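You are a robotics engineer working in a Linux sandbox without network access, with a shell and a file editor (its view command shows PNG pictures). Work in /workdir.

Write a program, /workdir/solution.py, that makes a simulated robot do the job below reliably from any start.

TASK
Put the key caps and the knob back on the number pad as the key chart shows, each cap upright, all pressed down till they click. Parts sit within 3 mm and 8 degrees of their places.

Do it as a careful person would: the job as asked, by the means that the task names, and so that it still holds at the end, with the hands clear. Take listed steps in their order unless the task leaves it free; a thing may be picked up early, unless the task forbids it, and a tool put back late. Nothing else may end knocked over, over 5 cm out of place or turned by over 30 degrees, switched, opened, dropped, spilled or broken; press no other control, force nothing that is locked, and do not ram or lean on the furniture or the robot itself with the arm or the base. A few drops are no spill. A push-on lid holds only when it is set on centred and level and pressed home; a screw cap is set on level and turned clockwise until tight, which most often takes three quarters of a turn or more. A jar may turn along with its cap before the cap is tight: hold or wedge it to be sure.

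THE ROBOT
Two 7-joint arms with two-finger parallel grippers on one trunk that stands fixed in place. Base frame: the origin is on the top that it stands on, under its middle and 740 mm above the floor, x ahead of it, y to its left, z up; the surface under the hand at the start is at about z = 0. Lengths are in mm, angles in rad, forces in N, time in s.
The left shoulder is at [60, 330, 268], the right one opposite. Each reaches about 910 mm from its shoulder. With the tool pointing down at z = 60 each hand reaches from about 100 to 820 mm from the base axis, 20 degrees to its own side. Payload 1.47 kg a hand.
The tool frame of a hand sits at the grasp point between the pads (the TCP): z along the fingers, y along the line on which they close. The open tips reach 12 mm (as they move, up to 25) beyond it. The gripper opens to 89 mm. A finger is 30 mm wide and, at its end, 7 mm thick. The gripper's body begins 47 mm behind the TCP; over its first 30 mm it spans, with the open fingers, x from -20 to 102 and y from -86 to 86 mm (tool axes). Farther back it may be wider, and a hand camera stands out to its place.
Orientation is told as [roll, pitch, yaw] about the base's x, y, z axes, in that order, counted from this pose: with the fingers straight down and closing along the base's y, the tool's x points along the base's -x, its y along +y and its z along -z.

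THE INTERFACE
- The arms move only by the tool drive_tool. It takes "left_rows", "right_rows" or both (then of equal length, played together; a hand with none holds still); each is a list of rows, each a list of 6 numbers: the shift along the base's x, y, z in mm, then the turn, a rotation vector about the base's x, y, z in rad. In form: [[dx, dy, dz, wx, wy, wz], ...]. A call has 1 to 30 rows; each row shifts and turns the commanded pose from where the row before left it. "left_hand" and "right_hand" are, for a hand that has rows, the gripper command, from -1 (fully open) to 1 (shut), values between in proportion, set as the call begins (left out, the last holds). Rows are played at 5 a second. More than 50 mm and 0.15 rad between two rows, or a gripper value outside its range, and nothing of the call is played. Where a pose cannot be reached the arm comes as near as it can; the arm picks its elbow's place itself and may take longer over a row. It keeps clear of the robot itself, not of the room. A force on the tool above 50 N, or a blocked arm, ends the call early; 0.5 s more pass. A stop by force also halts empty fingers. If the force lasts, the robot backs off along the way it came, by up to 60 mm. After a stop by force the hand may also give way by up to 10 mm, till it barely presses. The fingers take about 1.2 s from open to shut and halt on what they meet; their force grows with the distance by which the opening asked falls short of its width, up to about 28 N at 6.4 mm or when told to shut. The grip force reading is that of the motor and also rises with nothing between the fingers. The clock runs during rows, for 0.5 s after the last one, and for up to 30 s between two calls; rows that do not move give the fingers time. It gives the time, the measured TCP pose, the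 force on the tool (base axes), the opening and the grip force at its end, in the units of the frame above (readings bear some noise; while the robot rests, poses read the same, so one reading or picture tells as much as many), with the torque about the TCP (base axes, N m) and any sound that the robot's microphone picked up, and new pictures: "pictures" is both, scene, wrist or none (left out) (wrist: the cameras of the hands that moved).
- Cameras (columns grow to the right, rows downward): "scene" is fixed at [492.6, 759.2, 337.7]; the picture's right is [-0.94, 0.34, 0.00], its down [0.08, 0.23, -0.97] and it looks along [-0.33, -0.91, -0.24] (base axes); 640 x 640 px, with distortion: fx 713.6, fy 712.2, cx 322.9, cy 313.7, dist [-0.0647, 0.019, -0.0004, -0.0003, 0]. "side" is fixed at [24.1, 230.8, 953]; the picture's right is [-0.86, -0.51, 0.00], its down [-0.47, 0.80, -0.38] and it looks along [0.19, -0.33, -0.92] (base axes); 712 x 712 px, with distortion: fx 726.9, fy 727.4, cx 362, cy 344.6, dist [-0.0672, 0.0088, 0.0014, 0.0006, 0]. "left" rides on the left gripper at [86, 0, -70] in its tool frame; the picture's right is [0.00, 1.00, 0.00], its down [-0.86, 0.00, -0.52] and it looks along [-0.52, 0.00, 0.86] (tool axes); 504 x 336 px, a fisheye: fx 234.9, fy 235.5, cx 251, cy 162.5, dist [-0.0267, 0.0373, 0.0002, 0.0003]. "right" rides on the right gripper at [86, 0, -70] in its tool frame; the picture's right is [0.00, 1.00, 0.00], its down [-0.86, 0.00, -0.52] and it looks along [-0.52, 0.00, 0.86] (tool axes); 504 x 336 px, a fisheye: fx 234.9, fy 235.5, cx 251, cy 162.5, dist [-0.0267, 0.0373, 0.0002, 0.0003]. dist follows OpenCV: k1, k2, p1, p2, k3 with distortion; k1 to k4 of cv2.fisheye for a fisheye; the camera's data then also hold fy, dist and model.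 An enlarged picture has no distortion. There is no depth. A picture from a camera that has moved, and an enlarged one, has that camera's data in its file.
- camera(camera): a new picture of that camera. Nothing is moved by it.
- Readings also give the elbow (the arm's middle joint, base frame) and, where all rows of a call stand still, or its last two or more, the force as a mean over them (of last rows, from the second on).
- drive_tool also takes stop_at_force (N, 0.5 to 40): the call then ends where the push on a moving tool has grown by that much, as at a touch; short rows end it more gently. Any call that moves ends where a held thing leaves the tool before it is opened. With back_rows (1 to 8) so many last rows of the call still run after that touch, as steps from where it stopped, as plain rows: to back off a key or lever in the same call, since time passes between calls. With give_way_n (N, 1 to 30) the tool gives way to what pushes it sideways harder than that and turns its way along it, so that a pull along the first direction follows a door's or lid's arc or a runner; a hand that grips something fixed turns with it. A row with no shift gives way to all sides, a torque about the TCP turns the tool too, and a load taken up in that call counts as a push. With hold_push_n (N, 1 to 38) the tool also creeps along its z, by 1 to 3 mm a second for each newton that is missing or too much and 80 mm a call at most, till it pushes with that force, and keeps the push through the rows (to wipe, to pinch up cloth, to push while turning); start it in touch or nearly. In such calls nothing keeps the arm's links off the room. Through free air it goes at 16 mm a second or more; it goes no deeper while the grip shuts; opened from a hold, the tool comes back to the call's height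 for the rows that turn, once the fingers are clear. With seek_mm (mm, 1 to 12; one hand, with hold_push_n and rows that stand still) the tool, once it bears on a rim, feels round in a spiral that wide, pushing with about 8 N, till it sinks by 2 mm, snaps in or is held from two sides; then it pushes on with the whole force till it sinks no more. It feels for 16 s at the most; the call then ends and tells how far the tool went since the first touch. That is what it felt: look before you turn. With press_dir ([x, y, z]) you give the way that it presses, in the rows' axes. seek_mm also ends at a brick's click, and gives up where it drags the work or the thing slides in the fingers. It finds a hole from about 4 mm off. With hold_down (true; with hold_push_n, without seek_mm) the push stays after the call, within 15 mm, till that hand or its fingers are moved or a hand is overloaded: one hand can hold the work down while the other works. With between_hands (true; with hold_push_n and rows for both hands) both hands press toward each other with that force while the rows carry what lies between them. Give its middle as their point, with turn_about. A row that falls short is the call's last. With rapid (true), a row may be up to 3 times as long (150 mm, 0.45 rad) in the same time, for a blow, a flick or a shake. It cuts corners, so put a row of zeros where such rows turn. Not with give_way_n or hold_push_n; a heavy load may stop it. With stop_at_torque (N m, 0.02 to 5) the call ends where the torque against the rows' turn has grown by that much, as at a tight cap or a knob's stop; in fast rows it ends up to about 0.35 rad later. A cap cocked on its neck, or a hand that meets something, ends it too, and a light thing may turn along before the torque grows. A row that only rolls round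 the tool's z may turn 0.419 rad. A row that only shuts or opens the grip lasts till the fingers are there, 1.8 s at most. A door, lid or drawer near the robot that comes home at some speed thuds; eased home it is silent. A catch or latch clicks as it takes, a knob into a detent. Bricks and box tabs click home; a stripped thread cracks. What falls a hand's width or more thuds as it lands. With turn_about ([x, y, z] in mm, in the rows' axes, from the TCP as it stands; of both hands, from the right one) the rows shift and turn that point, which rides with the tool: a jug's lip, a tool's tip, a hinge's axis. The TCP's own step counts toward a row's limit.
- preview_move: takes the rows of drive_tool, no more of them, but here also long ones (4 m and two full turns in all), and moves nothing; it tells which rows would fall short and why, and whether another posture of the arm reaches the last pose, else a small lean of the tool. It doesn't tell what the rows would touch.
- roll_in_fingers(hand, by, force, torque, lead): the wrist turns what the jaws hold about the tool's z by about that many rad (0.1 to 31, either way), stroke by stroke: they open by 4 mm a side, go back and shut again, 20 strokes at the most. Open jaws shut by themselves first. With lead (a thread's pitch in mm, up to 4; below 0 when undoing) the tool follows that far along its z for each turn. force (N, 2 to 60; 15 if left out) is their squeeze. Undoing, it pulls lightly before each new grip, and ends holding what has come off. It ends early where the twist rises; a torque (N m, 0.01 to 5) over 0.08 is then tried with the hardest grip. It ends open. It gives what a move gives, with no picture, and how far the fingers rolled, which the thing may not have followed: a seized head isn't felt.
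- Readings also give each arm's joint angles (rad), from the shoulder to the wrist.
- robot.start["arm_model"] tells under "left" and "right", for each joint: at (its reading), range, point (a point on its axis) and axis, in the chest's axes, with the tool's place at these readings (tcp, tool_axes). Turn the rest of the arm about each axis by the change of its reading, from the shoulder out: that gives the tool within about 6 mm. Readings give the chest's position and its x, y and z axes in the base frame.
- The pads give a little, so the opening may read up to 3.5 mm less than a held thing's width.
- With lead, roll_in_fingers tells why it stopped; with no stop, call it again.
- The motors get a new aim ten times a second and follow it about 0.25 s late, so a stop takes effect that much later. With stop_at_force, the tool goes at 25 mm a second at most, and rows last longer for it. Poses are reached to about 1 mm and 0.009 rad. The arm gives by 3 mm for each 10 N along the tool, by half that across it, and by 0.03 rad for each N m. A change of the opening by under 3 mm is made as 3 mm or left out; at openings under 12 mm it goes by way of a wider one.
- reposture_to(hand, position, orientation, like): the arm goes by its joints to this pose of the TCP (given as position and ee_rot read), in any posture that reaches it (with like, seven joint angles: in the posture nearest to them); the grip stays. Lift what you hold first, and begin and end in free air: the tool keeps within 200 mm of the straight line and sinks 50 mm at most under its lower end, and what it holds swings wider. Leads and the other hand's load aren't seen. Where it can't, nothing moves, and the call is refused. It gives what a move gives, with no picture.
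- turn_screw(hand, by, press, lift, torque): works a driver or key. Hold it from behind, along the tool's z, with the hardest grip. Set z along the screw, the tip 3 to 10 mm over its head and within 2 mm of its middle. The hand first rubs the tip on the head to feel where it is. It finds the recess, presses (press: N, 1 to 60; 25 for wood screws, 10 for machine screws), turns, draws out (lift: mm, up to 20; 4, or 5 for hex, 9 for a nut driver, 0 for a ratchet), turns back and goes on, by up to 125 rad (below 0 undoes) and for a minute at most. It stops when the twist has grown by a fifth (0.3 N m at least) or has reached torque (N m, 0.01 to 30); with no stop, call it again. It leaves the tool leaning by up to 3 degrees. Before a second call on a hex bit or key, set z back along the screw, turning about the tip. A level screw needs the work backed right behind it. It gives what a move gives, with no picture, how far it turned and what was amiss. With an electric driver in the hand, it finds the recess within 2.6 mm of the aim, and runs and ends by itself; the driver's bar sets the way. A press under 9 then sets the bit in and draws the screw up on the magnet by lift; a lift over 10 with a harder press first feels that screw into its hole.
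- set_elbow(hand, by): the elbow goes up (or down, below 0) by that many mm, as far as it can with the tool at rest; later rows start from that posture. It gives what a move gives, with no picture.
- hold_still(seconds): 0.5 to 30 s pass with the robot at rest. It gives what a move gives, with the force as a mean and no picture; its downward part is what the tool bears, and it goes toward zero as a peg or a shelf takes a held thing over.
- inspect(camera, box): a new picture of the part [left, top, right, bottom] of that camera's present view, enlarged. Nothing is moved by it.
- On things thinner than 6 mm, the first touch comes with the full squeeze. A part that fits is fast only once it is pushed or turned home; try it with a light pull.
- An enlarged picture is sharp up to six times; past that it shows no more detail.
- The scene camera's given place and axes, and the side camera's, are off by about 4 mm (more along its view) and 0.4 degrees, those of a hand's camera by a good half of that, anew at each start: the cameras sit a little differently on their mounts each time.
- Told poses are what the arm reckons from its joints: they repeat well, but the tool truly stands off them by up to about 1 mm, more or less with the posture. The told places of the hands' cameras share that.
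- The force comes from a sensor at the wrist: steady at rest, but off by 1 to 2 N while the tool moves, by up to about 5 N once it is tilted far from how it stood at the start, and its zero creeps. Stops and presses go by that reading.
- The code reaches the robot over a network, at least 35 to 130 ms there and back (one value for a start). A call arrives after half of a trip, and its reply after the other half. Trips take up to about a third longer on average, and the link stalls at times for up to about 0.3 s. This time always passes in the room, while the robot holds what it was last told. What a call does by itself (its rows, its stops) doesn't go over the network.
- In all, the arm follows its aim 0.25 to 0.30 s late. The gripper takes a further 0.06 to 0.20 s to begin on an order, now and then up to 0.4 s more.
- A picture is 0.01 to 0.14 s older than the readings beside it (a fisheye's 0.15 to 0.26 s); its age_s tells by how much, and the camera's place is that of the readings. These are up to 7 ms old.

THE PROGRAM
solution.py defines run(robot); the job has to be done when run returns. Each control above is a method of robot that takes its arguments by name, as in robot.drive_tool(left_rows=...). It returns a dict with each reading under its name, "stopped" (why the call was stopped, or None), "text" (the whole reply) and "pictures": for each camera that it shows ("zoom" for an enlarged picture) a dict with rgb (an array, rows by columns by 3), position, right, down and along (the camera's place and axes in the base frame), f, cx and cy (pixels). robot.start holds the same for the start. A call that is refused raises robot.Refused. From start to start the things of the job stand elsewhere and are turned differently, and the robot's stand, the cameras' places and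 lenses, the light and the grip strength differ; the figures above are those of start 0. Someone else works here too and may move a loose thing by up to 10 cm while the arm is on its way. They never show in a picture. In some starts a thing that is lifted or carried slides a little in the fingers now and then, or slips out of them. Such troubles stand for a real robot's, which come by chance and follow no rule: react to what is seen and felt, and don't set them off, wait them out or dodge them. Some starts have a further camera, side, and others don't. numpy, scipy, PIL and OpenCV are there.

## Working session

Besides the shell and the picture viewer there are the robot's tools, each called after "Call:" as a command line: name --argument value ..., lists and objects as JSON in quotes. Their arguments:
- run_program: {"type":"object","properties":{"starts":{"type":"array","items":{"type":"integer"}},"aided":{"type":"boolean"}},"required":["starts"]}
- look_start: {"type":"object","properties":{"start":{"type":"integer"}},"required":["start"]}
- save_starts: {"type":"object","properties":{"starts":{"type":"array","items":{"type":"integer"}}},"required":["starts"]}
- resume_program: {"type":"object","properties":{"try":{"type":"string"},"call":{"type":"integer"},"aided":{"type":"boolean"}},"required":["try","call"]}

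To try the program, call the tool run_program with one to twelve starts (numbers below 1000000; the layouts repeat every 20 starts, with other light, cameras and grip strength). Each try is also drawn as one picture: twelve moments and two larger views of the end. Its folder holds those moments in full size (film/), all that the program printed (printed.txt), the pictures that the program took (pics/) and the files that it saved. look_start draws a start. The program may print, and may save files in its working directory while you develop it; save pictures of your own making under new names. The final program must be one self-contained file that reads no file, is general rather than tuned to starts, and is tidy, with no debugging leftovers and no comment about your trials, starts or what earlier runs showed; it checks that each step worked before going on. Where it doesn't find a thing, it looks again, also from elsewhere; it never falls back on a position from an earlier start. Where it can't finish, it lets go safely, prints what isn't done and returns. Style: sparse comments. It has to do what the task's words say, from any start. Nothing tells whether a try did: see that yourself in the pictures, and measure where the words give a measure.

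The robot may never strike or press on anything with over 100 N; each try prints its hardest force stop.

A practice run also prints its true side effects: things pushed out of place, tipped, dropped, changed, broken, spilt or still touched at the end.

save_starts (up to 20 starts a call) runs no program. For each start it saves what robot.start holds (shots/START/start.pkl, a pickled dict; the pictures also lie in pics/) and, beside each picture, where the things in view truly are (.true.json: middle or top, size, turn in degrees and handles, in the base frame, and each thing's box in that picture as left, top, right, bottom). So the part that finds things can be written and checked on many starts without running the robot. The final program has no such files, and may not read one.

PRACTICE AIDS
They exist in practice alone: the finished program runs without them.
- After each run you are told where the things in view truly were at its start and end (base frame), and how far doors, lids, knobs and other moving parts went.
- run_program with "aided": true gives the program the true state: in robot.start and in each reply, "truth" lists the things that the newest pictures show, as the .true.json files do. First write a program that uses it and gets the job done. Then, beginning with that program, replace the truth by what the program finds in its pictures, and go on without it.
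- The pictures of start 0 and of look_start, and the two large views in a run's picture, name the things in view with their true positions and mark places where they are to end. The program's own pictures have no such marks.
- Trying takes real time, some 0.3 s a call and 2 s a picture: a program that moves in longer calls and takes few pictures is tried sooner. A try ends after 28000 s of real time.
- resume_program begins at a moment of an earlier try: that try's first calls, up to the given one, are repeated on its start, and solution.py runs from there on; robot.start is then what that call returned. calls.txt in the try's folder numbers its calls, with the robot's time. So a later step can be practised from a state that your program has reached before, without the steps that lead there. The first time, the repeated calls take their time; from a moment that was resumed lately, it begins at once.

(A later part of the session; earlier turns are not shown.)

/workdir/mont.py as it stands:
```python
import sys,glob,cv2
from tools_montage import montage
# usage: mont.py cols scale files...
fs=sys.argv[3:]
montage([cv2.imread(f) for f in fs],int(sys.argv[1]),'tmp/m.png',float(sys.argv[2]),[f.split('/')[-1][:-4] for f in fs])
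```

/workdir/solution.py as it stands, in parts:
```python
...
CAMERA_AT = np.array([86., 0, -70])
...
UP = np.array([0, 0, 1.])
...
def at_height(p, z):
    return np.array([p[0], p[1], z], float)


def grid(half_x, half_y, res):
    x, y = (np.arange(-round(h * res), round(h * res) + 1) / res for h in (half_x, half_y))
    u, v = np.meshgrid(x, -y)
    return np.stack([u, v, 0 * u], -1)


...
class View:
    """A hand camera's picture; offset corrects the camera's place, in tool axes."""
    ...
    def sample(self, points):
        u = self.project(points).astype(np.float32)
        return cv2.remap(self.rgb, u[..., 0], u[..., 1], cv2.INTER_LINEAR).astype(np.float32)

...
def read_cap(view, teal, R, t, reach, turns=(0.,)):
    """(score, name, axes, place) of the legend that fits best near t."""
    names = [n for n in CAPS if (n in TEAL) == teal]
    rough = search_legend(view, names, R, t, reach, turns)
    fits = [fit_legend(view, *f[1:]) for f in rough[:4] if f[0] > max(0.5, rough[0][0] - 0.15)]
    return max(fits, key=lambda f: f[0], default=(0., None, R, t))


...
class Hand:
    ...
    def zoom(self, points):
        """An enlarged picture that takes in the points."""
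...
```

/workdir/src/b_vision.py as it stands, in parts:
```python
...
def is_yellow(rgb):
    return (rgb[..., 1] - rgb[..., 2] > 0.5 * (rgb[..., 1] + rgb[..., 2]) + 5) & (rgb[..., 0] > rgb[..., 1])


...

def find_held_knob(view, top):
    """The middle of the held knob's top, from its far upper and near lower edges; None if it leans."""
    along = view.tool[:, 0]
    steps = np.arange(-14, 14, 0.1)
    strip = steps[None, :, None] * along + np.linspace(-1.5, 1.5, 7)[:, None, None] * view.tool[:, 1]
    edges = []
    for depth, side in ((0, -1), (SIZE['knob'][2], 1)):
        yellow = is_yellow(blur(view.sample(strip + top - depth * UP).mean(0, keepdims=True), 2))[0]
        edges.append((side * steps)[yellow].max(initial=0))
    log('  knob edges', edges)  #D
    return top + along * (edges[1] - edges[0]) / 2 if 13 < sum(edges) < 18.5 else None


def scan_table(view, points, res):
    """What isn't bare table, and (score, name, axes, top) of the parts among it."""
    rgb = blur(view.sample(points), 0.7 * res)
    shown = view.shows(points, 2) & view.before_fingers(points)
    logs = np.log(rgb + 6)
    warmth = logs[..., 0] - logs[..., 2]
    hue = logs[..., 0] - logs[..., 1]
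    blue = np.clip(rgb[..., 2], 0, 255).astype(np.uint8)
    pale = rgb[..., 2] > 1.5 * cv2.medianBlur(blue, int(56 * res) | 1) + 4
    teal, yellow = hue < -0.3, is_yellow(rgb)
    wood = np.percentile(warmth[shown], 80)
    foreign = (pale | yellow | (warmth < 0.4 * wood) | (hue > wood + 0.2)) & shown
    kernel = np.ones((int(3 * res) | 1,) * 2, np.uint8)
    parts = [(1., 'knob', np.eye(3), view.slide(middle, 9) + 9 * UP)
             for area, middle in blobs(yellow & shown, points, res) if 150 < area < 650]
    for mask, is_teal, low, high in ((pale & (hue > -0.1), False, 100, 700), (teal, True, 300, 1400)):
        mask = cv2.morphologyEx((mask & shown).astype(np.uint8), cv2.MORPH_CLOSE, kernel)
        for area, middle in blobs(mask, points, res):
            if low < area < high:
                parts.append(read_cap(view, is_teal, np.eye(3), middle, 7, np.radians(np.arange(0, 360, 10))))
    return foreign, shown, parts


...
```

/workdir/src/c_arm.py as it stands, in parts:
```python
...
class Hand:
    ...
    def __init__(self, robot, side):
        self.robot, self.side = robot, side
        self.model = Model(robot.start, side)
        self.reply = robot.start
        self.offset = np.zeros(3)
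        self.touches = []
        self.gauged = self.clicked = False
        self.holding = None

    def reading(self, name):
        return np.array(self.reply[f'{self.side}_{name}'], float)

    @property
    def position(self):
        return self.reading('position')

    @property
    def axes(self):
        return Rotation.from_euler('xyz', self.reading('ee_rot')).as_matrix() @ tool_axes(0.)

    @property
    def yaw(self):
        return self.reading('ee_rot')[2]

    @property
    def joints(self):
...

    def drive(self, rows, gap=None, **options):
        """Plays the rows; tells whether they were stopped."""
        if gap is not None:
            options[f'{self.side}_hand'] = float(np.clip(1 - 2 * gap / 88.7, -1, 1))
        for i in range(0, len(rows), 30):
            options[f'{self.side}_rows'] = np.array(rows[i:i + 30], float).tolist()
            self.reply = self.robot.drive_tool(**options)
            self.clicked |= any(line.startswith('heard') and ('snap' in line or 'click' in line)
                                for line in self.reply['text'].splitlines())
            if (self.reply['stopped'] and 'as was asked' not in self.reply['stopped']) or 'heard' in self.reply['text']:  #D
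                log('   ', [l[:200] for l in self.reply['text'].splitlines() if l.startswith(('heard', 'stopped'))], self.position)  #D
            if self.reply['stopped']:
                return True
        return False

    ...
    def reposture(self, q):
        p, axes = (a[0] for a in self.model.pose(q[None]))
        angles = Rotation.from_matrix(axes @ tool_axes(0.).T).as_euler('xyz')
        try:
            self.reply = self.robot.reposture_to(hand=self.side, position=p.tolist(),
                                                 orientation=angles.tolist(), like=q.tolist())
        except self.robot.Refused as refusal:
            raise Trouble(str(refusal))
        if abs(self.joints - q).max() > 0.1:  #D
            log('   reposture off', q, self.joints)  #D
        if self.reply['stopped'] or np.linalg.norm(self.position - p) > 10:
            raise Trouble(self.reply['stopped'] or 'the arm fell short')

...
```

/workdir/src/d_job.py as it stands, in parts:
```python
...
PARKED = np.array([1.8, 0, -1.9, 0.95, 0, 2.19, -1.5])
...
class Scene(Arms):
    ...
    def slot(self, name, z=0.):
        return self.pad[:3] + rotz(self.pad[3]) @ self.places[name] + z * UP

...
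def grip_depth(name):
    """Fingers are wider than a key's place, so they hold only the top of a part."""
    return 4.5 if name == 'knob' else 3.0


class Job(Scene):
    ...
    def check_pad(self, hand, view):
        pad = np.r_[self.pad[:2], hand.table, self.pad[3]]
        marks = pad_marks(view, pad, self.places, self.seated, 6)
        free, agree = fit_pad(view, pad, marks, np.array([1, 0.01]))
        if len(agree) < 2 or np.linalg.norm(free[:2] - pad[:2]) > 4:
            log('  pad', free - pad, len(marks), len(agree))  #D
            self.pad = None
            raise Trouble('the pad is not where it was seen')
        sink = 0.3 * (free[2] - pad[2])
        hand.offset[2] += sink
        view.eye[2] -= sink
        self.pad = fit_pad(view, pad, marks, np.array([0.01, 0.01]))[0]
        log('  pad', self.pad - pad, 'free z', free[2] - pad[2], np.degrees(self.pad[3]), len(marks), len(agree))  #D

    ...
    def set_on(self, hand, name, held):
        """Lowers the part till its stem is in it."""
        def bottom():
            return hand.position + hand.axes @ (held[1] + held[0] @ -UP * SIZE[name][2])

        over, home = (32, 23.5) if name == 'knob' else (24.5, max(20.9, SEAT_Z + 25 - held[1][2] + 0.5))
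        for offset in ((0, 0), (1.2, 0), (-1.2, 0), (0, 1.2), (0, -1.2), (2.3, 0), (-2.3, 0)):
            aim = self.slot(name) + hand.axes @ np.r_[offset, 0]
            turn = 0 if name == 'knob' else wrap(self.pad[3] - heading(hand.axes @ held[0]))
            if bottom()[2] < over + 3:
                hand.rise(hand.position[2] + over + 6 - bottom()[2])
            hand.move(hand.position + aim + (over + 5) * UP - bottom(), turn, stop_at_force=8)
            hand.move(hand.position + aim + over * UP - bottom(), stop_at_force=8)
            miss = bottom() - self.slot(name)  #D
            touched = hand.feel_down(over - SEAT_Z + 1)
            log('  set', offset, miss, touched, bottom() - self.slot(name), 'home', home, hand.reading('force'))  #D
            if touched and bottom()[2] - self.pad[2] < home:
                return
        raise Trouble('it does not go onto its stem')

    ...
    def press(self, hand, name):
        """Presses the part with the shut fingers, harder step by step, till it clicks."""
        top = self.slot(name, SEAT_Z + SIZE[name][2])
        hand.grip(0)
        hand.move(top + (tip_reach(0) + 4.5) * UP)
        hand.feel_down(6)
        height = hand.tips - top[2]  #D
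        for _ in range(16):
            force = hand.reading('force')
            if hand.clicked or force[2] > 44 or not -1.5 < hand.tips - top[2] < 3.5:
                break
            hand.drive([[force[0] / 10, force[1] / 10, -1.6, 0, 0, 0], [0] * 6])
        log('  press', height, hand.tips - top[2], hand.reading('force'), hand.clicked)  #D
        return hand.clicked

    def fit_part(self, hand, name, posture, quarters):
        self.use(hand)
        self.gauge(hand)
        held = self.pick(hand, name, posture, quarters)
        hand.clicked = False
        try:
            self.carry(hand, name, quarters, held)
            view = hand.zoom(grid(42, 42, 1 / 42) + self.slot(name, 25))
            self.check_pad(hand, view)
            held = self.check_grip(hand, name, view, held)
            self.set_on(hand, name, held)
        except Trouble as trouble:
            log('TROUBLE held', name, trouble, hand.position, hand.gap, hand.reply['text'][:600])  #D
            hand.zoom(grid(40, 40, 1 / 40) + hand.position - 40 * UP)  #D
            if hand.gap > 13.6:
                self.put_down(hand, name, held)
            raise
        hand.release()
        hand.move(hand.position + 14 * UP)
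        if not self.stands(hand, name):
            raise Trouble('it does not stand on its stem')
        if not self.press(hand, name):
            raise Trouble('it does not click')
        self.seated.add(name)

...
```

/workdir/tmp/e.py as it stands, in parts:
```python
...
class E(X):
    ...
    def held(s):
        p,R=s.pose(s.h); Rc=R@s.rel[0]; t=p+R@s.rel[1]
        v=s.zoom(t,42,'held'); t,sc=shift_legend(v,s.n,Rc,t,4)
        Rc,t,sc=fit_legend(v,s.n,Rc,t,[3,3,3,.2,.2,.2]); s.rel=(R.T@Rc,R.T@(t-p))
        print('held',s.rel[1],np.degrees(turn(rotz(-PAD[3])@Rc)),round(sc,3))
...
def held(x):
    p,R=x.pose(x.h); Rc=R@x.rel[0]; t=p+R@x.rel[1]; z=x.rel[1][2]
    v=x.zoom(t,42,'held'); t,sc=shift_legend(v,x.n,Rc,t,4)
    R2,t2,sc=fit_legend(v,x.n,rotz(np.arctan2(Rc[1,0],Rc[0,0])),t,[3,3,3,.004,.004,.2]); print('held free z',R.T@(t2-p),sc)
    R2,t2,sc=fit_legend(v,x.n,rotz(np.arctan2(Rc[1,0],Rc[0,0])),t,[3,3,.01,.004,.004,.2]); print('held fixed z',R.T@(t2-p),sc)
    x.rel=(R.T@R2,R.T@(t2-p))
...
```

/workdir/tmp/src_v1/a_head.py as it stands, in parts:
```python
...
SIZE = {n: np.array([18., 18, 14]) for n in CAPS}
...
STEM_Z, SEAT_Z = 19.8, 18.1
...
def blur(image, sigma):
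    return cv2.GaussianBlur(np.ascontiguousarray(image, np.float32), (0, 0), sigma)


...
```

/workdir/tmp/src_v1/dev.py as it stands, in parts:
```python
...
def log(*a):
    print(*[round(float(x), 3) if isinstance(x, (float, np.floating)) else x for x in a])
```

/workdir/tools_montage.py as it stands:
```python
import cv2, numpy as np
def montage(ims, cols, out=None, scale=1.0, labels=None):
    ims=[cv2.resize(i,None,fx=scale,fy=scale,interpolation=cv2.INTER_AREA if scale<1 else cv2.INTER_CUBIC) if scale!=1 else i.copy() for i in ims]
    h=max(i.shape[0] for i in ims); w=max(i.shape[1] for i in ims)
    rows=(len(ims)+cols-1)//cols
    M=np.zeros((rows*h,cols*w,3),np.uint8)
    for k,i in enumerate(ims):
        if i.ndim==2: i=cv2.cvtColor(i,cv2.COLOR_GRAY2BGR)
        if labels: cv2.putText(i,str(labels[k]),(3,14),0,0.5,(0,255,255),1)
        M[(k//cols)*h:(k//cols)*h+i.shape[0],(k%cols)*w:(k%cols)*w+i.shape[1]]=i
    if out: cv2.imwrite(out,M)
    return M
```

```bash
cd /workdir && grep -v -E "^(left|right)[_ ]|^    [0-9A-Za-z+/-]+ [01]\.|heard: snap" runs/013_start0/printed.txt | cut -c1-190 | head -150
```

```text
   reposture off [ 1.8   0.   -1.9   0.95  0.    2.19 -1.5 ] [ 1.6   0.02 -1.75  0.95  0.03  2.19 -1.53]
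chart 0.923 [472.92   9.26  -1.6    0.51   5.  ]
read 0.958 []
found 19 missing [] [array([290.64, 368.39,  14.  ]), array([218.07, 304.08,  14.  ]), array([329.86, -23.88,  14.  ])]
pad 1.962 [18, 10] [268.23   0.59   1.52  -1.56]
== Esc fit_part left 0.395 [ 0.95  0.36  0.    1.93  0.    0.85 -1.62] 0 27.9
gauge left [267.2    0.27   1.84  -1.56] 18
gauge left [271.15   2.44   1.57  -1.56] 18
gauged [-2.31  0.41  1.7 ] [268.86   1.92   0.    -1.56]
  look Esc Esc 0.992 [ 375.43 -104.7    14.  ] [0.89 1.46 0.  ] -56.793
  table 0.633 z err -0.295 1 xy [ 0.37 -0.1 ]
  pad [ 0.26 -0.6  -0.    0.  ] free z -0.177 -89.378 7 7
  held Esc 0.953 [ 0.79 -0.41 21.77] was [ 0.29  0.34 21.77] free 0.954 [ 0.96 -0.42 21.59] [-0.41  0.43  0.29] gap 14.8
  set (0, 0) [ 0.48  0.27 24.6 ] True [ 0.08  0.07 19.3 ] home 21.834 [-0.4  0.   0.8]
  stands Esc 0.98 [0.1 0.5 0. ] -0.112
  press 0.926 -0.274 [-2.7  2.4 11.8] True
== Num fit_part left 0.488 [ 1.24  0.15  0.    2.23  0.    0.76 -0.35] 1 71.4
  look Num Num 0.99 [ 213.72 -106.09   14.63] [ 1.39  2.28 -0.  ] -91.175
  table 0.344 z err 0.294 0 xy [-0.02 -0.21]
  pad [-0.56  0.7   0.    0.  ] free z 0.246 -89.33 10 10
  held Num 0.93 [-0.37 -0.67 22.16] was [-0.22  0.02 22.16] free 0.927 [ 0.05 -0.67 21.71] [ 1.12 -0.01 -0.21] gap 14.8
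  set (0, 0) [ 0.12 -0.56 24.46] True [ 0.02  0.04 20.26] home 21.444 [-0.1  0.1 -0.1]
  stands Num 0.985 [-0.17 -0.34  0.  ] 1.757
  press 1.07 -0.23 [-1.6  3.5 12.1] True
== / fit_part left 2.594 [ 1.02 -0.39 -0.45  2.77 -0.25  0.75  0.51] 3 105.5
  look / / 0.996 [314.11 157.86  14.49] [-0.45  1.75 -0.  ] 164.163
  table 0.544 z err -0.106 1 xy [-0.41 -0.06]
  pad [-0.03 -0.26 -0.   -0.  ] free z -0.454 -89.485 8 8
  held / 0.97 [ 0.44  0.23 21.85] was [ 0.46 -0.13 21.85] free 0.97 [ 0.75  0.24 21.51] [1.02 0.52 0.57] gap 14.4
  set (0, 0) [-0.35 -0.63 24.1 ] True [ 0.25 -0.23 20.4 ] home 21.746 [0.2 0.1 0.1]
  stands / 0.99 [-1.2   0.42  0.  ] 0.492
  press 1.015 -0.285 [-1.5  2.6  7.9] True
== x fit_part left 1.104 [ 0.42 -0.24  0.    2.67  0.    0.71  0.01] 2 140.6
  look x x 0.997 [368.04 191.53  14.54] [-0.67  1.11 -0.  ] -113.533
  table 0.444 z err 0.294 0 xy [ 0.16 -0.03]
  pad [-0.05  0.53  0.   -0.  ] free z 0.006 -89.722 10 9
  held x 0.958 [-0.25 -0.37 22.16] was [-0.07  0.09 22.16] free 0.958 [ 0.39 -0.37 21.46] [ 0.8   0.24 -0.14] gap 14.4
  set (0, 0) [ 0.28 -0.56 24.85] True [ 0.08 -0.42 20.25] home 21.444 [0.  0.1 0.4]
  stands x 0.994 [-0.4   0.03 -0.  ] -0.772
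  press 1.065 -0.335 [-3.   2.7 11.4] True
== - fit_part left 1.522 [ 1.03  0.51  0.    1.7   0.    0.93 -2.  ] 1 175.1
  look - - 0.996 [ 359.38 -171.43   14.49] [0.23 1.58 0.  ] -173.525
  table 0.344 z err -0.106 1 xy [-0.28  0.53]
  pad [0.77 0.4  0.   0.01] free z 0.22 -89.221 6 6
  held - 0.965 [ 0.5  -1.14 21.75] was [ 0.02 -0.62 21.75] free 0.97 [ 1.68 -1.15 20.43] [ 0.38 -1.64 -0.16] gap 14.8
  set (0, 0) [ 0.8  -0.45 25.31] True [ 0.33  0.12 20.61] home 21.849 [-0.4 -0.3  0.4]
  stands - 0.993 [-0.15  0.54 -0.  ] -0.081
  press 1.015 -0.385 [-2.   3.8 12. ] True
== 7 fit_part left 1.306 [1.39 0.14 0.   2.23 0.   0.76 1.59] 1 212.6
  look 7 7 0.996 [ 142.83 -123.41   14.44] [ 0.85  2.18 -0.  ] 11.346
  table 0.544 z err 0.194 0 xy [-0.73  0.21]
  pad [ 0.03 -0.07 -0.   -0.  ] free z -0.31 -89.315 13 13
  held 7 0.961 [-0.81 -0.82 22.06] was [ 0.68  0.42 22.05] free 0.963 [ 0.25 -0.81 20.92] [ 1.07 -0.02 -0.45] gap 14.8
  set (0, 0) [ 0.7   0.18 24.54] True [ 0.5   0.08 20.94] home 21.536 [-0.7  0.   0.4]
  stands 7 0.99 [-0.03 -0.24  0.  ] 0.813
  press 1.065 -0.235 [-2.7  2.6 12.5] True
== 9 fit_part left 0.754 [ 1.28 -0.19  0.    2.62  0.    0.71  1.76] 2 247.8
   reposture off [ 1.28 -0.19  0.    2.62  0.    0.71  1.76] [ 1.18 -0.19  0.1   2.62  0.03  0.71  1.75]
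  look 9 9 0.995 [164.2   -7.52  14.49] [1.17 1.31 0.  ] -61.965
  table 0.244 z err -0.306 0 xy [0.   0.62]
TROUBLE 9 the grip missed
  now 9 (np.float32(0.9938856), array([116.23,  61.27,  14.  ]), np.float64(-1.074594591297132)) [array([290.64, 368.39,  14.  ]), array([218.07, 304.08,  14.  ]), array([329.86, -23.88,  14
== 5 fit_part left 1.181 [ 1.32  0.36  0.    1.93  0.    0.85 -0.05] 0 270.1
  look 5 5 0.998 [ 195.03 -187.76   14.44] [0.75 3.   0.  ] 11.846
  table 0.459 z err -0.021 0 xy [ 0.07 -0.24]
  pad [ 0.39 -0.92  0.   -0.  ] free z 0.184 -89.475 13 12
  held 5 0.978 [-1.61 -0.4  22.04] was [-0.34  0.16 22.04] free 0.978 [-0.73 -0.39 21.08] [-0.24 -0.05 -0.25] gap 14.8
  set (0, 0) [ 0.19  0.32 24.31] True [ 0.16  0.02 20.81] home 21.563 [-0.2  0.3  0.8]
  stands 5 0.993 [-0.16  0.13 -0.  ] -0.5
  press 1.107 -0.293 [-2.2  3.1 13. ] True
== 1 fit_part left 1.088 [ 0.76  0.1   0.    2.29  0.    0.75 -0.95] 2 307.7
  look 1 1 0.996 [383.62  22.09  14.45] [-0.92  2.11  0.  ] 171.885
  table 0.644 z err 0.094 0 xy [-0.82  0.51]
  pad [-0.51  0.81 -0.    0.  ] free z -0.404 -89.366 10 10
  held 1 0.969 [ 1.34 -0.38 21.95] was [ 0.45 -0.93 21.95] free 0.97 [ 1.57 -0.39 21.68] [ 0.63  0.14 -0.07] gap 14.8
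  set (0, 0) [-0.56 -0.44 24.59] True [-0.19 -0.44 20.99] home 21.648 [-0.2 -0.2  0.5]
  stands 1 0.992 [-0.14  0.04  0.  ] 1.006
  press 1.1 -0.2 [-1.5  1.7  7.6] True
== 3 fit_part left 1.621 [ 1.29  0.22  0.    2.13  0.    0.79 -2.03] 1 340.8
  look 3 3 0.997 [ 193.36 -141.95   14.46] [-0.42 -0.03 -0.  ] 169.78
  table 0.344 z err -0.306 0 xy [-0.06 -0.05]
  pad [ 0.6   0.48 -0.    0.  ] free z -0.268 -89.354 8 8
  held 3 0.986 [ 0.63 -1.1  21.66] was [-0.09  0.06 21.66] free 0.986 [ 1.2  -1.09 21.03] [ 0.62  0.06 -0.28] gap 14.8
  set (0, 0) [-0.27 -0.15 24.49] True [-0.07 -0.55 21.39] home 21.942 [-0.5  0.4  0.8]
  stands 3 0.993 [-0.14  0.07 -0.  ] 1.397
  press 1.307 -0.093 [-1.4  3.2  8.4] True
== + fit_part left 0.945 [ 0.93  0.57  0.    1.6   0.    0.97 -2.25] 0 376.5
  look + + 0.998 [ 420.99 -153.96   14.45] [-0.33  1.33  0.  ] -92.341
  table 0.644 z err -0.106 1 xy [0.11 0.26]
  pad [ 0.24 -0.89  0.   -0.  ] free z 0.243 -89.366 9 9
  held + 0.992 [-0.24 -0.36 21.76] was [-0.05 -0.26 21.76] free 0.993 [ 0.56 -0.36 20.87] [-0.4   0.48  0.25] gap 14.8
  set (0, 0) [ 0.05  0.1  24.29] True [ 0.15 -0.3  19.19] home 21.842 [-0.1 -0.2  1.5]
  stands + 0.998 [-0.19  0.3  -0.  ] 0.155
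  press 0.999 -0.001 [-1.4  1.9  8.4] True
== Enter fit_part left 0.749 [ 1.12  0.6   0.    1.55  0.    0.99 -1.99] 0 411.3
  look Enter Enter 0.985 [ 331.33 -221.92   14.46] [ 1.35 -0.04  0.  ] -87.833
  table 0.544 z err 0.194 0 xy [-0.13  0.72]
  pad [0.18 0.18 0.   0.  ] free z 0.993 -89.145 4 3
  held Enter 0.968 [ 0.16 -0.44 22.16] was [-0.1  -0.73 22.16] free 0.968 [ 0.59 -0.44 21.66] [ 0.06 -0.1  -0.05] gap 14.8
  set (0, 0) [ 0.1  -0.89 24.64] True [-0.1  -0.52 20.44] home 21.444 [-0.2  0.1  0.6]
  stands Enter 0.982 [ 0.5   0.14 -0.  ] -0.973
  press 0.957 -0.243 [-1.3  5.5 12.8] True
== 0 fit_part left 0.696 [ 1.25  0.49  0.    1.73  0.    0.92 -0.86] 1 445.4
  look 0 0 0.999 [ 245.76 -219.31   14.5 ] [2.12 1.44 0.  ] -120.878
  table 0.659 z err 0.279 0 xy [-0.06 -0.39]
  pad [-0.29  0.03 -0.   -0.01] free z -0.095 -89.455 7 7
  held 0 0.995 [ 0.84 -0.98 22.24] was [-0.91 -0.5  22.24] free 0.995 [ 0.9  -0.98 22.18] [ 0.08  0.06 -0.04] gap 14.4
  set (0, 0) [ 0.06 -0.19 24.31] True [-0.14 -0.19 20.51] home 21.356 [-0.7  0.1  1. ]
  stands 0 0.997 [-0.44  0.11  0.  ] -0.224
  press 1.015 -0.285 [-2.3  3.2 12.4] True
== 8 fit_part right 1.338 [ 1.16  0.35  0.    1.94 -0.    0.85 -0.28] 0 2.2
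   reposture off [ 1.8   0.   -1.9   0.95  0.    2.19 -1.5 ] [ 1.31  0.01 -1.43  0.95  0.01  2.19 -1.51]
gauge right [266.76   2.62  -2.18  -1.56] 18
gauge right [269.49   2.05  -2.26  -1.56] 18
gauged [ 1.5  -0.59 -2.22] [268.29   3.14   0.    -1.56]
  look 8 8 0.997 [275.21 160.23  14.  ] [-0.16  1.84  0.  ] 172.092
  table -0.456 z err 0.094 0 xy [0.19 0.27]
  pad [-0.19  0.33  0.    0.  ] free z 1.057 -89.617 11 11
  held 8 0.984 [-2.2   1.66 21.95] was [-0.22 -0.07 21.96] free 0.985 [-2.01  1.66 21.74] [0.39 0.14 0.03] gap 14.8
  set (0, 0) [ 0.3   0.06 25.  ] True [ 0.3   0.26 21.3 ] home 21.648 [-0.1  0.   1. ]
  stands 8 0.99 [-0.42 -0.32 -0.  ] 1.94
  press 1.214 0.014 [-2.9 -3.4 11.8] True
== 6 fit_part right 1.188 [ 1.25  0.52  0.    1.68 -0.    0.94 -0.37] 0 528.4
  look 6 6 0.997 [240.95 234.28  13.54] [-2.14  3.34  0.  ] -176.788
  table -0.356 z err -0.106 0 xy [-0.15  0.02]
  pad [-0.19 -0.17  0.   -0.  ] free z 0.712 -89.671 11 11
  held 6 0.982 [-1.14  1.14 21.77] was [ 0.52 -0.76 21.75] free 0.982 [-1.14  1.14 21.77] [ 0.3  -0.22 -0.13] gap 14.8
  set (0, 0) [ 0.93  0.17 23.84] True [ 0.21  0.07 21.54] home 21.83 [-0.7 -0.5  1.2]
  stands 6 0.992 [-0.89  0.36  0.  ] -1.047
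  press 1.264 -0.136 [-2.5 -2.9 11.9] True
== Del fit_part right 1.244 [ 1.3  -0.03  0.    2.45 -0.    0.72 -0.63] 2 562.9
  look Del Del 0.993 [164.89  60.8   13.59] [-1.46  0.35  0.  ] 20.608
  table -0.456 z err 0.194 0 xy [0.11 0.  ]
  pad [ 0.32 -0.47  0.    0.  ] free z 0.223 -89.467 10 10
  held Del 0.968 [-1.15 -0.87 22.05] was [ 0.07 -0.24 22.06] free 0.97 [-0.03 -0.88 20.87] [ 0.65  0.66 -0.43] gap 14.8
  set (0, 0) [-0.01  0.3  25.01] True [-0.11  0.5  21.21] home 21.545 [-0.2 -0.1  1.1]
  stands Del 0.984 [ 0.1   0.09 -0.  ] 0.898
  press 1.415 0.015 [-2.2 -3.1 12.3] True
== 9 fit_part right 7.349 [ 0.98 -0.06  0.45  2.48  0.04  0.72  0.9 ] 2 598.2
  look 9 9 0.995 [113.96  61.68  13.54] [-2.27  0.41  0.  ] -61.66
  table -0.256 z err -0.206 0 xy [0.14 0.22]
  pad [-0.62  0.06  0.   -0.  ] free z 0.191 -89.487 10 10
  held 9 0.962 [ 0.05 -0.69 21.66] was [-0.1   0.13 21.66] free 0.962 [-0.41 -0.68 22.16] [-0.66  0.27  0.04] gap 14.8
  set (0, 0) [-0.82 -0.28 24.35] True [-0.42  0.09 21.65] home 21.942 [ 0.2 -0.3  0.9]
  stands 9 0.993 [0.65 0.14 0.  ] 0.068
  press 1.265 0.065 [-3.3 -3.7 13.2] True
== 4 fetch right 35.086 [ 1.3   0.09  0.    2.28  0.51  1.07 -2.35] 2 0.5 630.2
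  look 4 4 0.995 [76.49 70.16 13.59] [-0.17  1.16  0.  ] 100.531
  put down 4 [185.81 100.73  13.69]
== 4 fit_part right 1.956 [1.29 0.1  0.   2.29 0.   0.75 1.28] 0 654.0
```

```bash
cd /workdir && python3 mont.py 4 0.7 $(ls runs/013_start0/pics/*zoom.png | tail -9)
```

```text
(no output)
```

View /workdir/tmp/m.png

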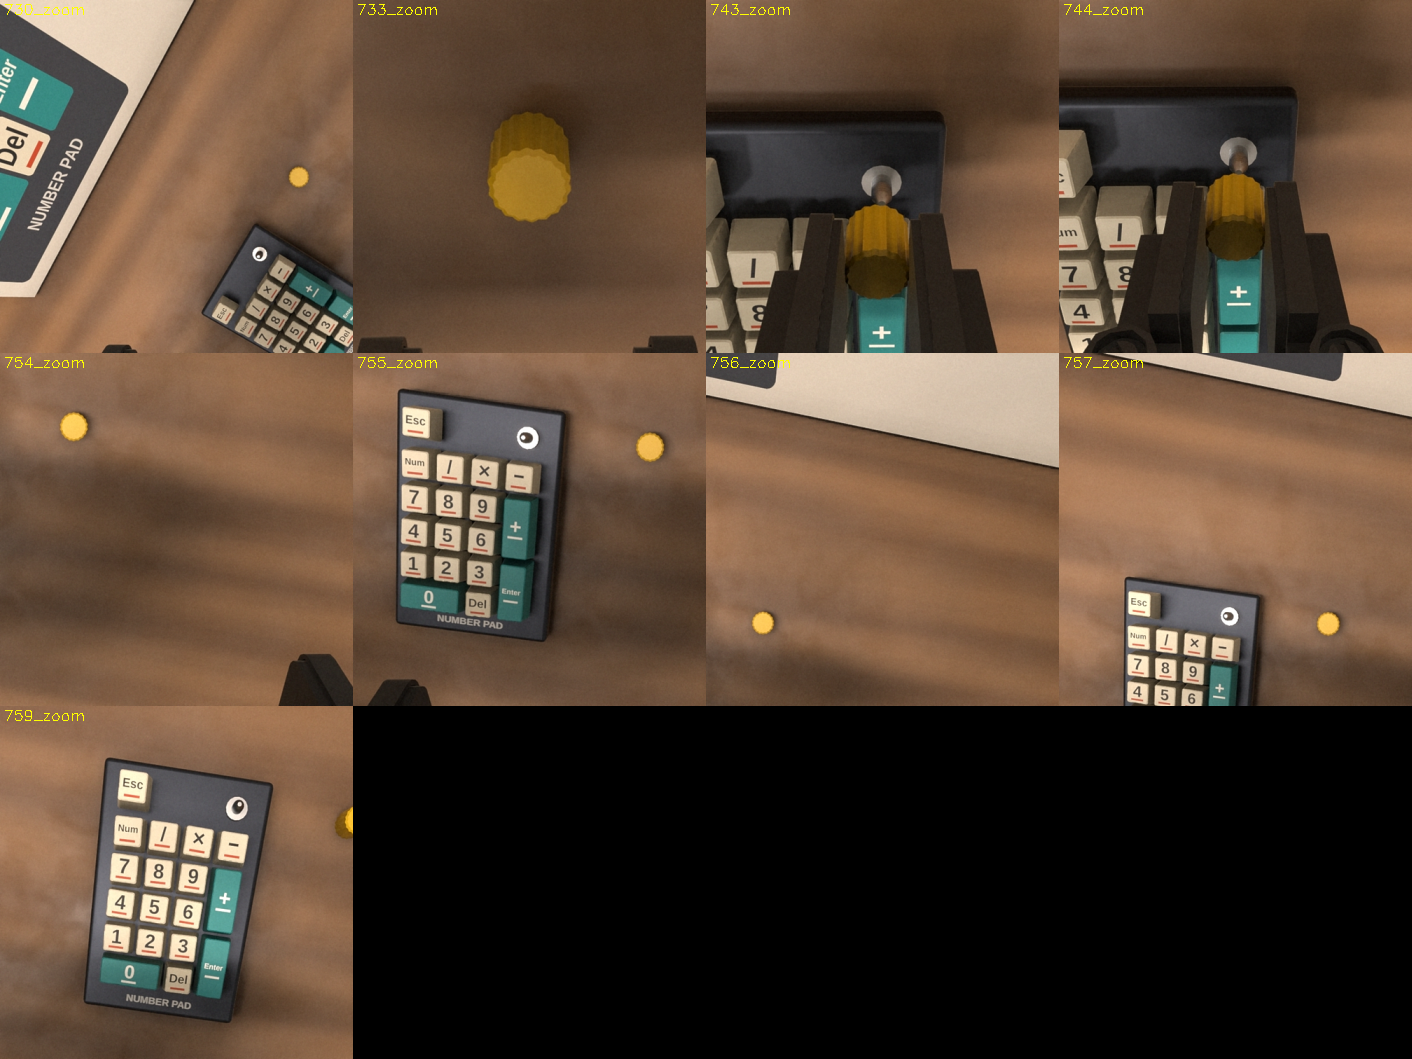

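```bash
cd /workdir && cat > devlib.py <<'EOF'
import sys,json,glob,re,os
sys.path.insert(0,'/workdir')
from solution import *
from tools_montage import montage
def load(f,offset=np.zeros(3)):
    d=json.load(open(f[:-4]+'.json'))
    d['rgb']=cv2.imread(f)[...,::-1].copy()
    return View(d,np.array(offset,float))
def bgr(a): return np.clip(a,0,255).astype(np.uint8)[...,::-1].copy()
EOF
cat runs/013_start0/pics/743_zoom.json; cat > tmp/t2.py <<'EOF'
from devlib import *
ims=[];acc={}
for f in sorted(glob.glob('runs/013_start0/pics/*zoom.png')):
    v=load(f)
    tcp=v.eye-v.tool@CAMERA_AT
    if abs(tcp[2]-110)>3 or v.tool[2,2]>-0.99: continue
    top=at_height(tcp,14)
    best=max((read_cap(v,t,np.eye(3),top,6,np.radians(np.arange(0,360,10))) for t in (False,True)),key=lambda f:f[0])
    if best[0]<0.95: continue
    im=v.sample(grid(12,12,10)@best[2].T+best[3])
    o=bgr(im); cv2.rectangle(o,(120-76,120-76),(120+76,120+76),(0,255,0),1)
    ims.append((o,best[1]))
montage([i for i,_ in ims],7,'tmp/m.png',0.85,[n for _,n in ims])
v=load('runs/013_start0/pics/743_zoom.png',[-2.3,0.4,1.7])
tcp=v.eye-v.tool@CAMERA_AT
top=tcp+v.tool@[0,0,20.5]
steps=np.arange(-14,14,1.)
print(np.c_[steps,v.sample((steps[None,:,None]*v.tool[:,0]+top))[0],v.sample((steps[None,:,None]*v.tool[:,0]+top-18*UP))[0]])
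EOF
PYTHONPATH=. python3 tmp/t2.py
```

```text
{"position": [416.8, -23.7, 150.7], "right": [0.0086, -1.0, 0.0035], "down": [-0.8558, -0.0055, 0.5173], "along": [-0.5172, -0.0074, -0.8558], "f": 739.8, "cx": 248.2, "cy": 235.4, "age_s": 0.181}Traceback (most recent call last):
  File "/workdir/tmp/t2.py", line 1, in <module>
    from devlib import *
  File "/workdir/devlib.py", line 3, in <module>
    from solution import *
  File "/workdir/solution.py", line 5, in <module>
    import cv2
ModuleNotFoundError: No module named 'cv2'
```

View /workdir/tmp/m.png

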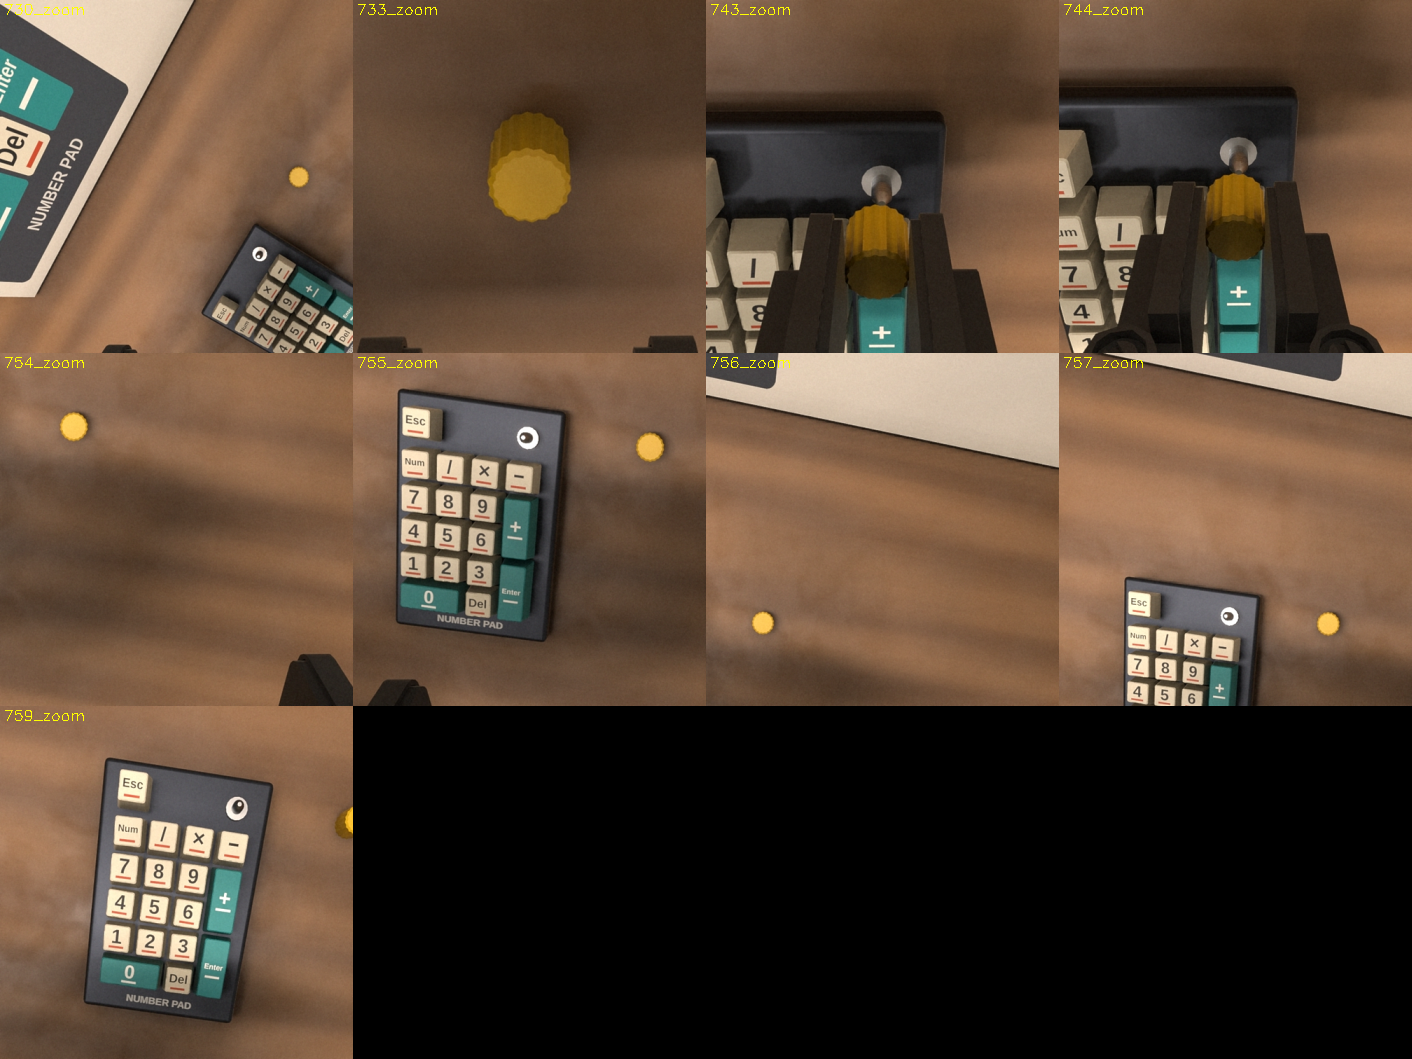

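```bash
cd /workdir && python3 - < tmp/t2.py
```

```text
[[-14.  63. 130. 124.  54.  39.   6.]
 [-13.  54. 119. 112.  56.  41.   8.]
 [-12.  47. 106. 100.  53.  39.   7.]
 [-11.  47. 105. 101.  54.  37.   5.]
 [-10.  47. 103. 100.  56.  41.   9.]
 [ -9.  43. 100.  96.  83.  62.  18.]
 [ -8.  45. 100.  94.  97.  69.  22.]
 [ -7.  51.  67.  46. 107.  75.  17.]
 [ -6.  71.  53.  16. 133.  90.  12.]
 [ -5.  65.  48.  11. 131.  89.   9.]
 [ -4.  62.  46.  11. 138.  91.   9.]
 [ -3.  64.  48.  12. 141.  96.   9.]
 [ -2.  61.  44.  12. 145.  97.  10.]
 [ -1.  55.  41.   8. 146.  99.  11.]
 [  0.  57.  41.   9. 150. 101.  13.]
 [  1.  57.  41.   9. 151. 102.  13.]
 [  2.  58.  43.  10. 151. 102.   9.]
 [  3.  55.  40.  10. 152. 103.  10.]
 [  4.  50.  37.   4. 149. 102.   9.]
 [  5.  53.  36.   5. 151. 102.  11.]
 [  6.  57.  41.   9. 151. 100.   9.]
 [  7.  95.  70.  22. 149. 101.   8.]
 [  8. 104.  74.  24.  99.  76.  34.]
 [  9. 134.  92.  15.  77.  66.  52.]
 [ 10. 133.  90.   9. 120.  95.  74.]
 [ 11. 139.  92.   9. 113.  89.  69.]
 [ 12. 142.  98.  10. 107.  81.  62.]
 [ 13. 148. 100.  12.  92.  68.  50.]]
```

View /workdir/tmp/m.png

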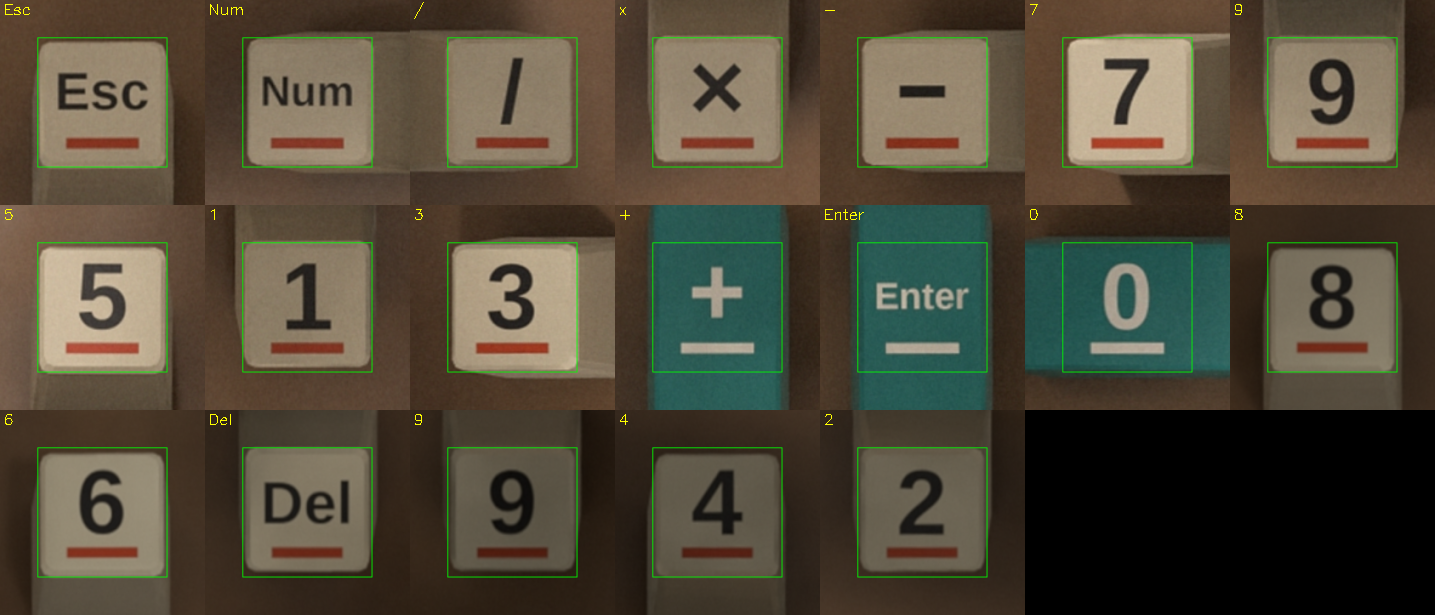

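```bash
cd /workdir && cat > tmp/t3.py <<'EOF'
from devlib import *
ims=[];acc={}
for f in sorted(glob.glob('runs/013_start0/pics/*zoom.png')):
    v=load(f)
    tcp=v.eye-v.tool@CAMERA_AT
    if abs(tcp[2]-80)>3 or v.tool[2,2]>-0.99: continue
    A=v.tool@np.array([[0,1,0],[1,0,0],[0,0,-1.]]).T
    im=v.sample(grid(20,20,5)@A.T+tcp+v.tool@[3,0,20.5])
    o=bgr(im*1.6); cv2.line(o,(100,0),(100,200),(0,255,0),1)
    ims.append((o,f[-12:-9]))
montage([i for i,_ in ims[:21]],7,'tmp/m.png',1,[n for _,n in ims])
EOF
python3 - < tmp/t3.py; grep -v -E "^(left|right)[_ ]|^    [0-9A-Za-z+/-]+ [01]\.|heard: snap" runs/013_start0/printed.txt | cut -c1-190 | sed -n 150,175p
```

```text
== 4 fit_part right 1.956 [1.29 0.1  0.   2.29 0.   0.75 1.28] 0 654.0
  look 4 4 0.993 [184.74 101.22  13.59] [-1.07  0.49  0.  ] 92.347
  table -0.156 z err -0.006 1 xy [-0.14 -0.12]
  pad [ 0.41 -0.01  0.   -0.  ] free z 0.593 -89.58 9 9
  held 4 0.964 [-0.94  1.21 21.86] was [ 0.23 -0.17 21.86] free 0.965 [ 0.46  1.19 20.36] [-0.68  0.06  0.06] gap 14.8
  set (0, 0) [-0.3   0.47 24.2 ] True [ 0.27  0.67 21.1 ] home 21.742 [-0.1 -0.1  1.1]
  stands 4 0.984 [ 0.16  0.39 -0.  ] -0.795
  press 1.214 -0.186 [-2.1 -3.3 11.9] True
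== 2 fetch right 29.122 [ 1.32 -0.13  0.    2.51  0.24  0.94  0.74] 3 -0.25 693.5
   reposture off [ 1.32 -0.13  0.    2.51  0.24  0.94  0.74] [ 1.22 -0.14  0.1   2.51  0.26  0.94  0.73]
  look 2 2 0.995 [109.84  13.05  13.64] [-0.51  0.83  0.  ] -156.239
  put down 2 [185.18 100.23  13.44]
== 2 fit_part right 0.3 [1.29 0.1  0.   2.29 0.   0.75 1.29] 2 717.2
  look 2 2 0.994 [185.65  98.57  13.64] [ 0.47 -1.67  0.  ] -88.526
  table -0.341 z err -0.221 0 xy [ 1.05 -0.17]
  pad [ 0.58 -0.02 -0.    0.  ] free z -0.086 -89.506 11 11
  held 2 0.962 [-1.25 -0.95 21.64] was [-1.05 -0.15 21.64] free 0.963 [ 0.59 -0.97 19.7 ] [ 1.2  -0.07  0.21] gap 14.8
  set (0, 0) [-0.27  0.1  24.41] True [ 0.03  0.47 21.41] home 21.963 [-0.2  0.   1.3]
  stands 2 0.986 [ 0.13  0.52 -0.  ] 0.632
  press 1.107 -0.093 [-1.7 -3.5 12.5] True
== knob fit_part right 3.617 [ 0.17  0.11  0.45  2.29 -0.07  0.75 -2.48] 3.0 749.3
  table -0.321 z err 0.206 0 xy [0.35 0.13]
  pad [-0.61  0.69  0.   -0.  ] free z 0.126 -89.526 3 3
  knob edges [np.float64(0.0), np.float64(9.599999999999916)]
TROUBLE held knob it does not sit right in the fingers [329.5 -25.6  80. ] 15.7 clock: 769.6
  put down knob [335.12 -93.98  17.88]
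```

View /workdir/tmp/m.png

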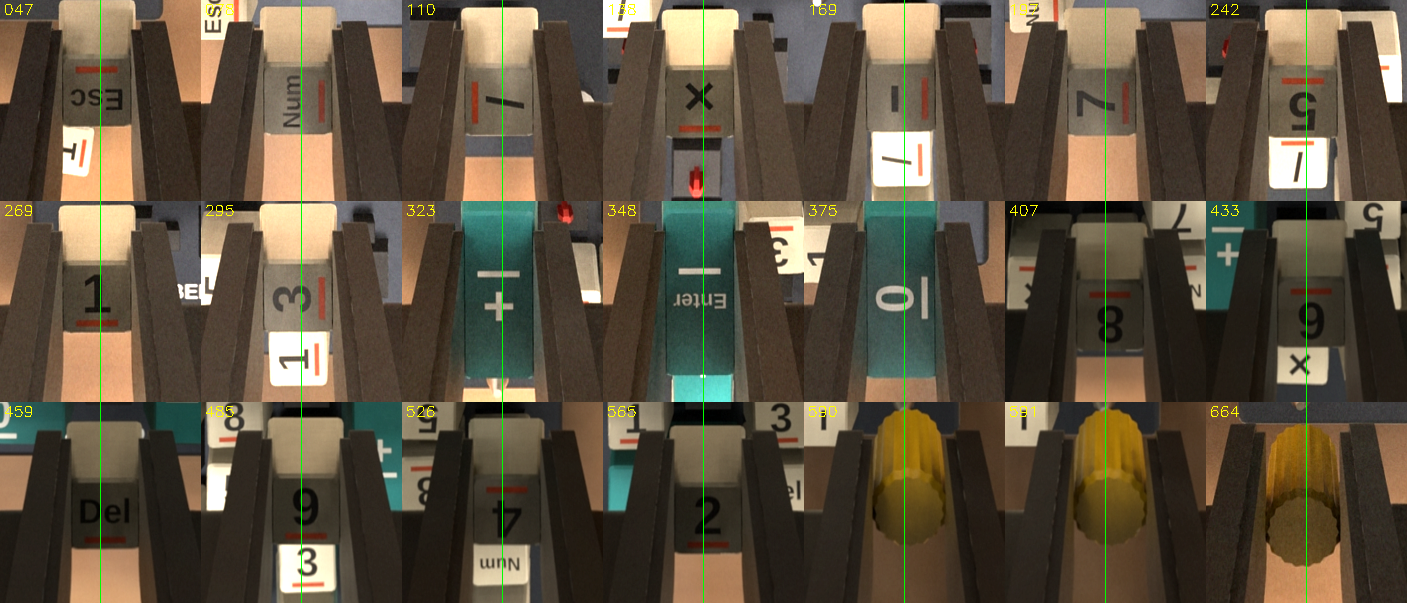

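```bash
cd /workdir && python3 - <<'EOF'
s=open('src/b_vision.py').read()
a=s.index('def find_held_knob('); b=s.index('def scan_table(')
s=s[:a]+'''def find_held_knob(view, top):
    """The middle of the held knob's top, from the well lit near edge of its foot."""
    local = grid(9, 13, 6) + [7, 0, 0]
    rgb = blur(view.sample((local + [0, 0, SIZE['knob'][2]]) @ view.tool.T + top), 1.5)
    body = local[is_yellow(rgb)]
    if len(body) < 600:
        return None
    edge = body[:, 0].max()
    middle = [edge - 7.8, body[body[:, 0] > edge - 5, 1].mean(), 0]
    log('  knob held', middle)  #D
    return top + view.tool @ middle if abs(middle[0]) < 6 else None


'''+s[b:]
open('src/b_vision.py','w').write(s)
s=open('src/d_job.py').read()
s=s.replace("return 4.5 if name == 'knob' else 3.0","return 4.5 if name == 'knob' else 2.85")
s=s.replace("view = hand.zoom(grid(42, 42, 1 / 42) + self.slot(name, 25))","view = hand.zoom([grid(38, 38, 1 / 38) + p for p in (self.slot(name, 25), (self.slot(name, 50) + self.pad_middle) / 2)])")
s=s.replace("pad = np.r_[self.pad[:2], hand.table, self.pad[3]]\n        marks","pad = np.r_[self.pad[:2], hand.pad_level, self.pad[3]]\n        marks")
s=s.replace("""hand.clicked)  #D
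        return hand.clicked""","""hand.clicked)  #D
        if hand.clicked and name != 'knob' and abs(hand.tips - top[2]) < 1:
            hand.levels.append(hand.tips + 0.25 - SEAT_Z - SIZE[name][2])
        return hand.clicked""")
s=s.replace("hand.position, hand.gap, hand.reply['text'][:600])  #D","hand.position, hand.gap)  #D")
s=s.replace("max(20.9, SEAT_Z + 25 - held[1][2] + 0.5))","max(21.3, SEAT_Z + 25 - held[1][2] + 0.45))")
open('src/d_job.py','w').write(s)
s=open('src/c_arm.py').read()
s=s.replace("        self.touches = []\n","        self.touches, self.levels = [], []\n")
s=s.replace('''    def drive(self''','''    @property
    def pad_level(self):
        """The same, under the pad."""
        return float(np.median(self.levels[-5:])) if self.levels else self.table

    def drive(self''')
s=s.replace("if abs(self.joints - q).max() > 0.1:  #D","if abs(self.joints - q).max() > 0.25 and q is not PARKED:  #D")
open('src/c_arm.py','w').write(s)
EOF
python3 build.py dev && python3 - <<'EOF'
from devlib import *
for n,off in ((743,[-2.3,0.4,1.7]),(664,[-2.3,0.4,1.7]),(590,[1.5,-0.6,-1.5])):
    v=load(f'runs/013_start0/pics/{n}_zoom.png',off)
    tcp=v.eye-v.tool@(CAMERA_AT+off)
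    find_held_knob(v,tcp+v.tool@[0,0,20.5])
EOF
```

```text
  knob held [np.float64(-0.6333333333333329), np.float64(-0.36252834467120154), 0]
  knob held [np.float64(-3.9666666666666663), np.float64(-0.5488082719943922), 0]
  knob held [np.float64(1.2000000000000002), np.float64(0.672276098117513), 0]
```

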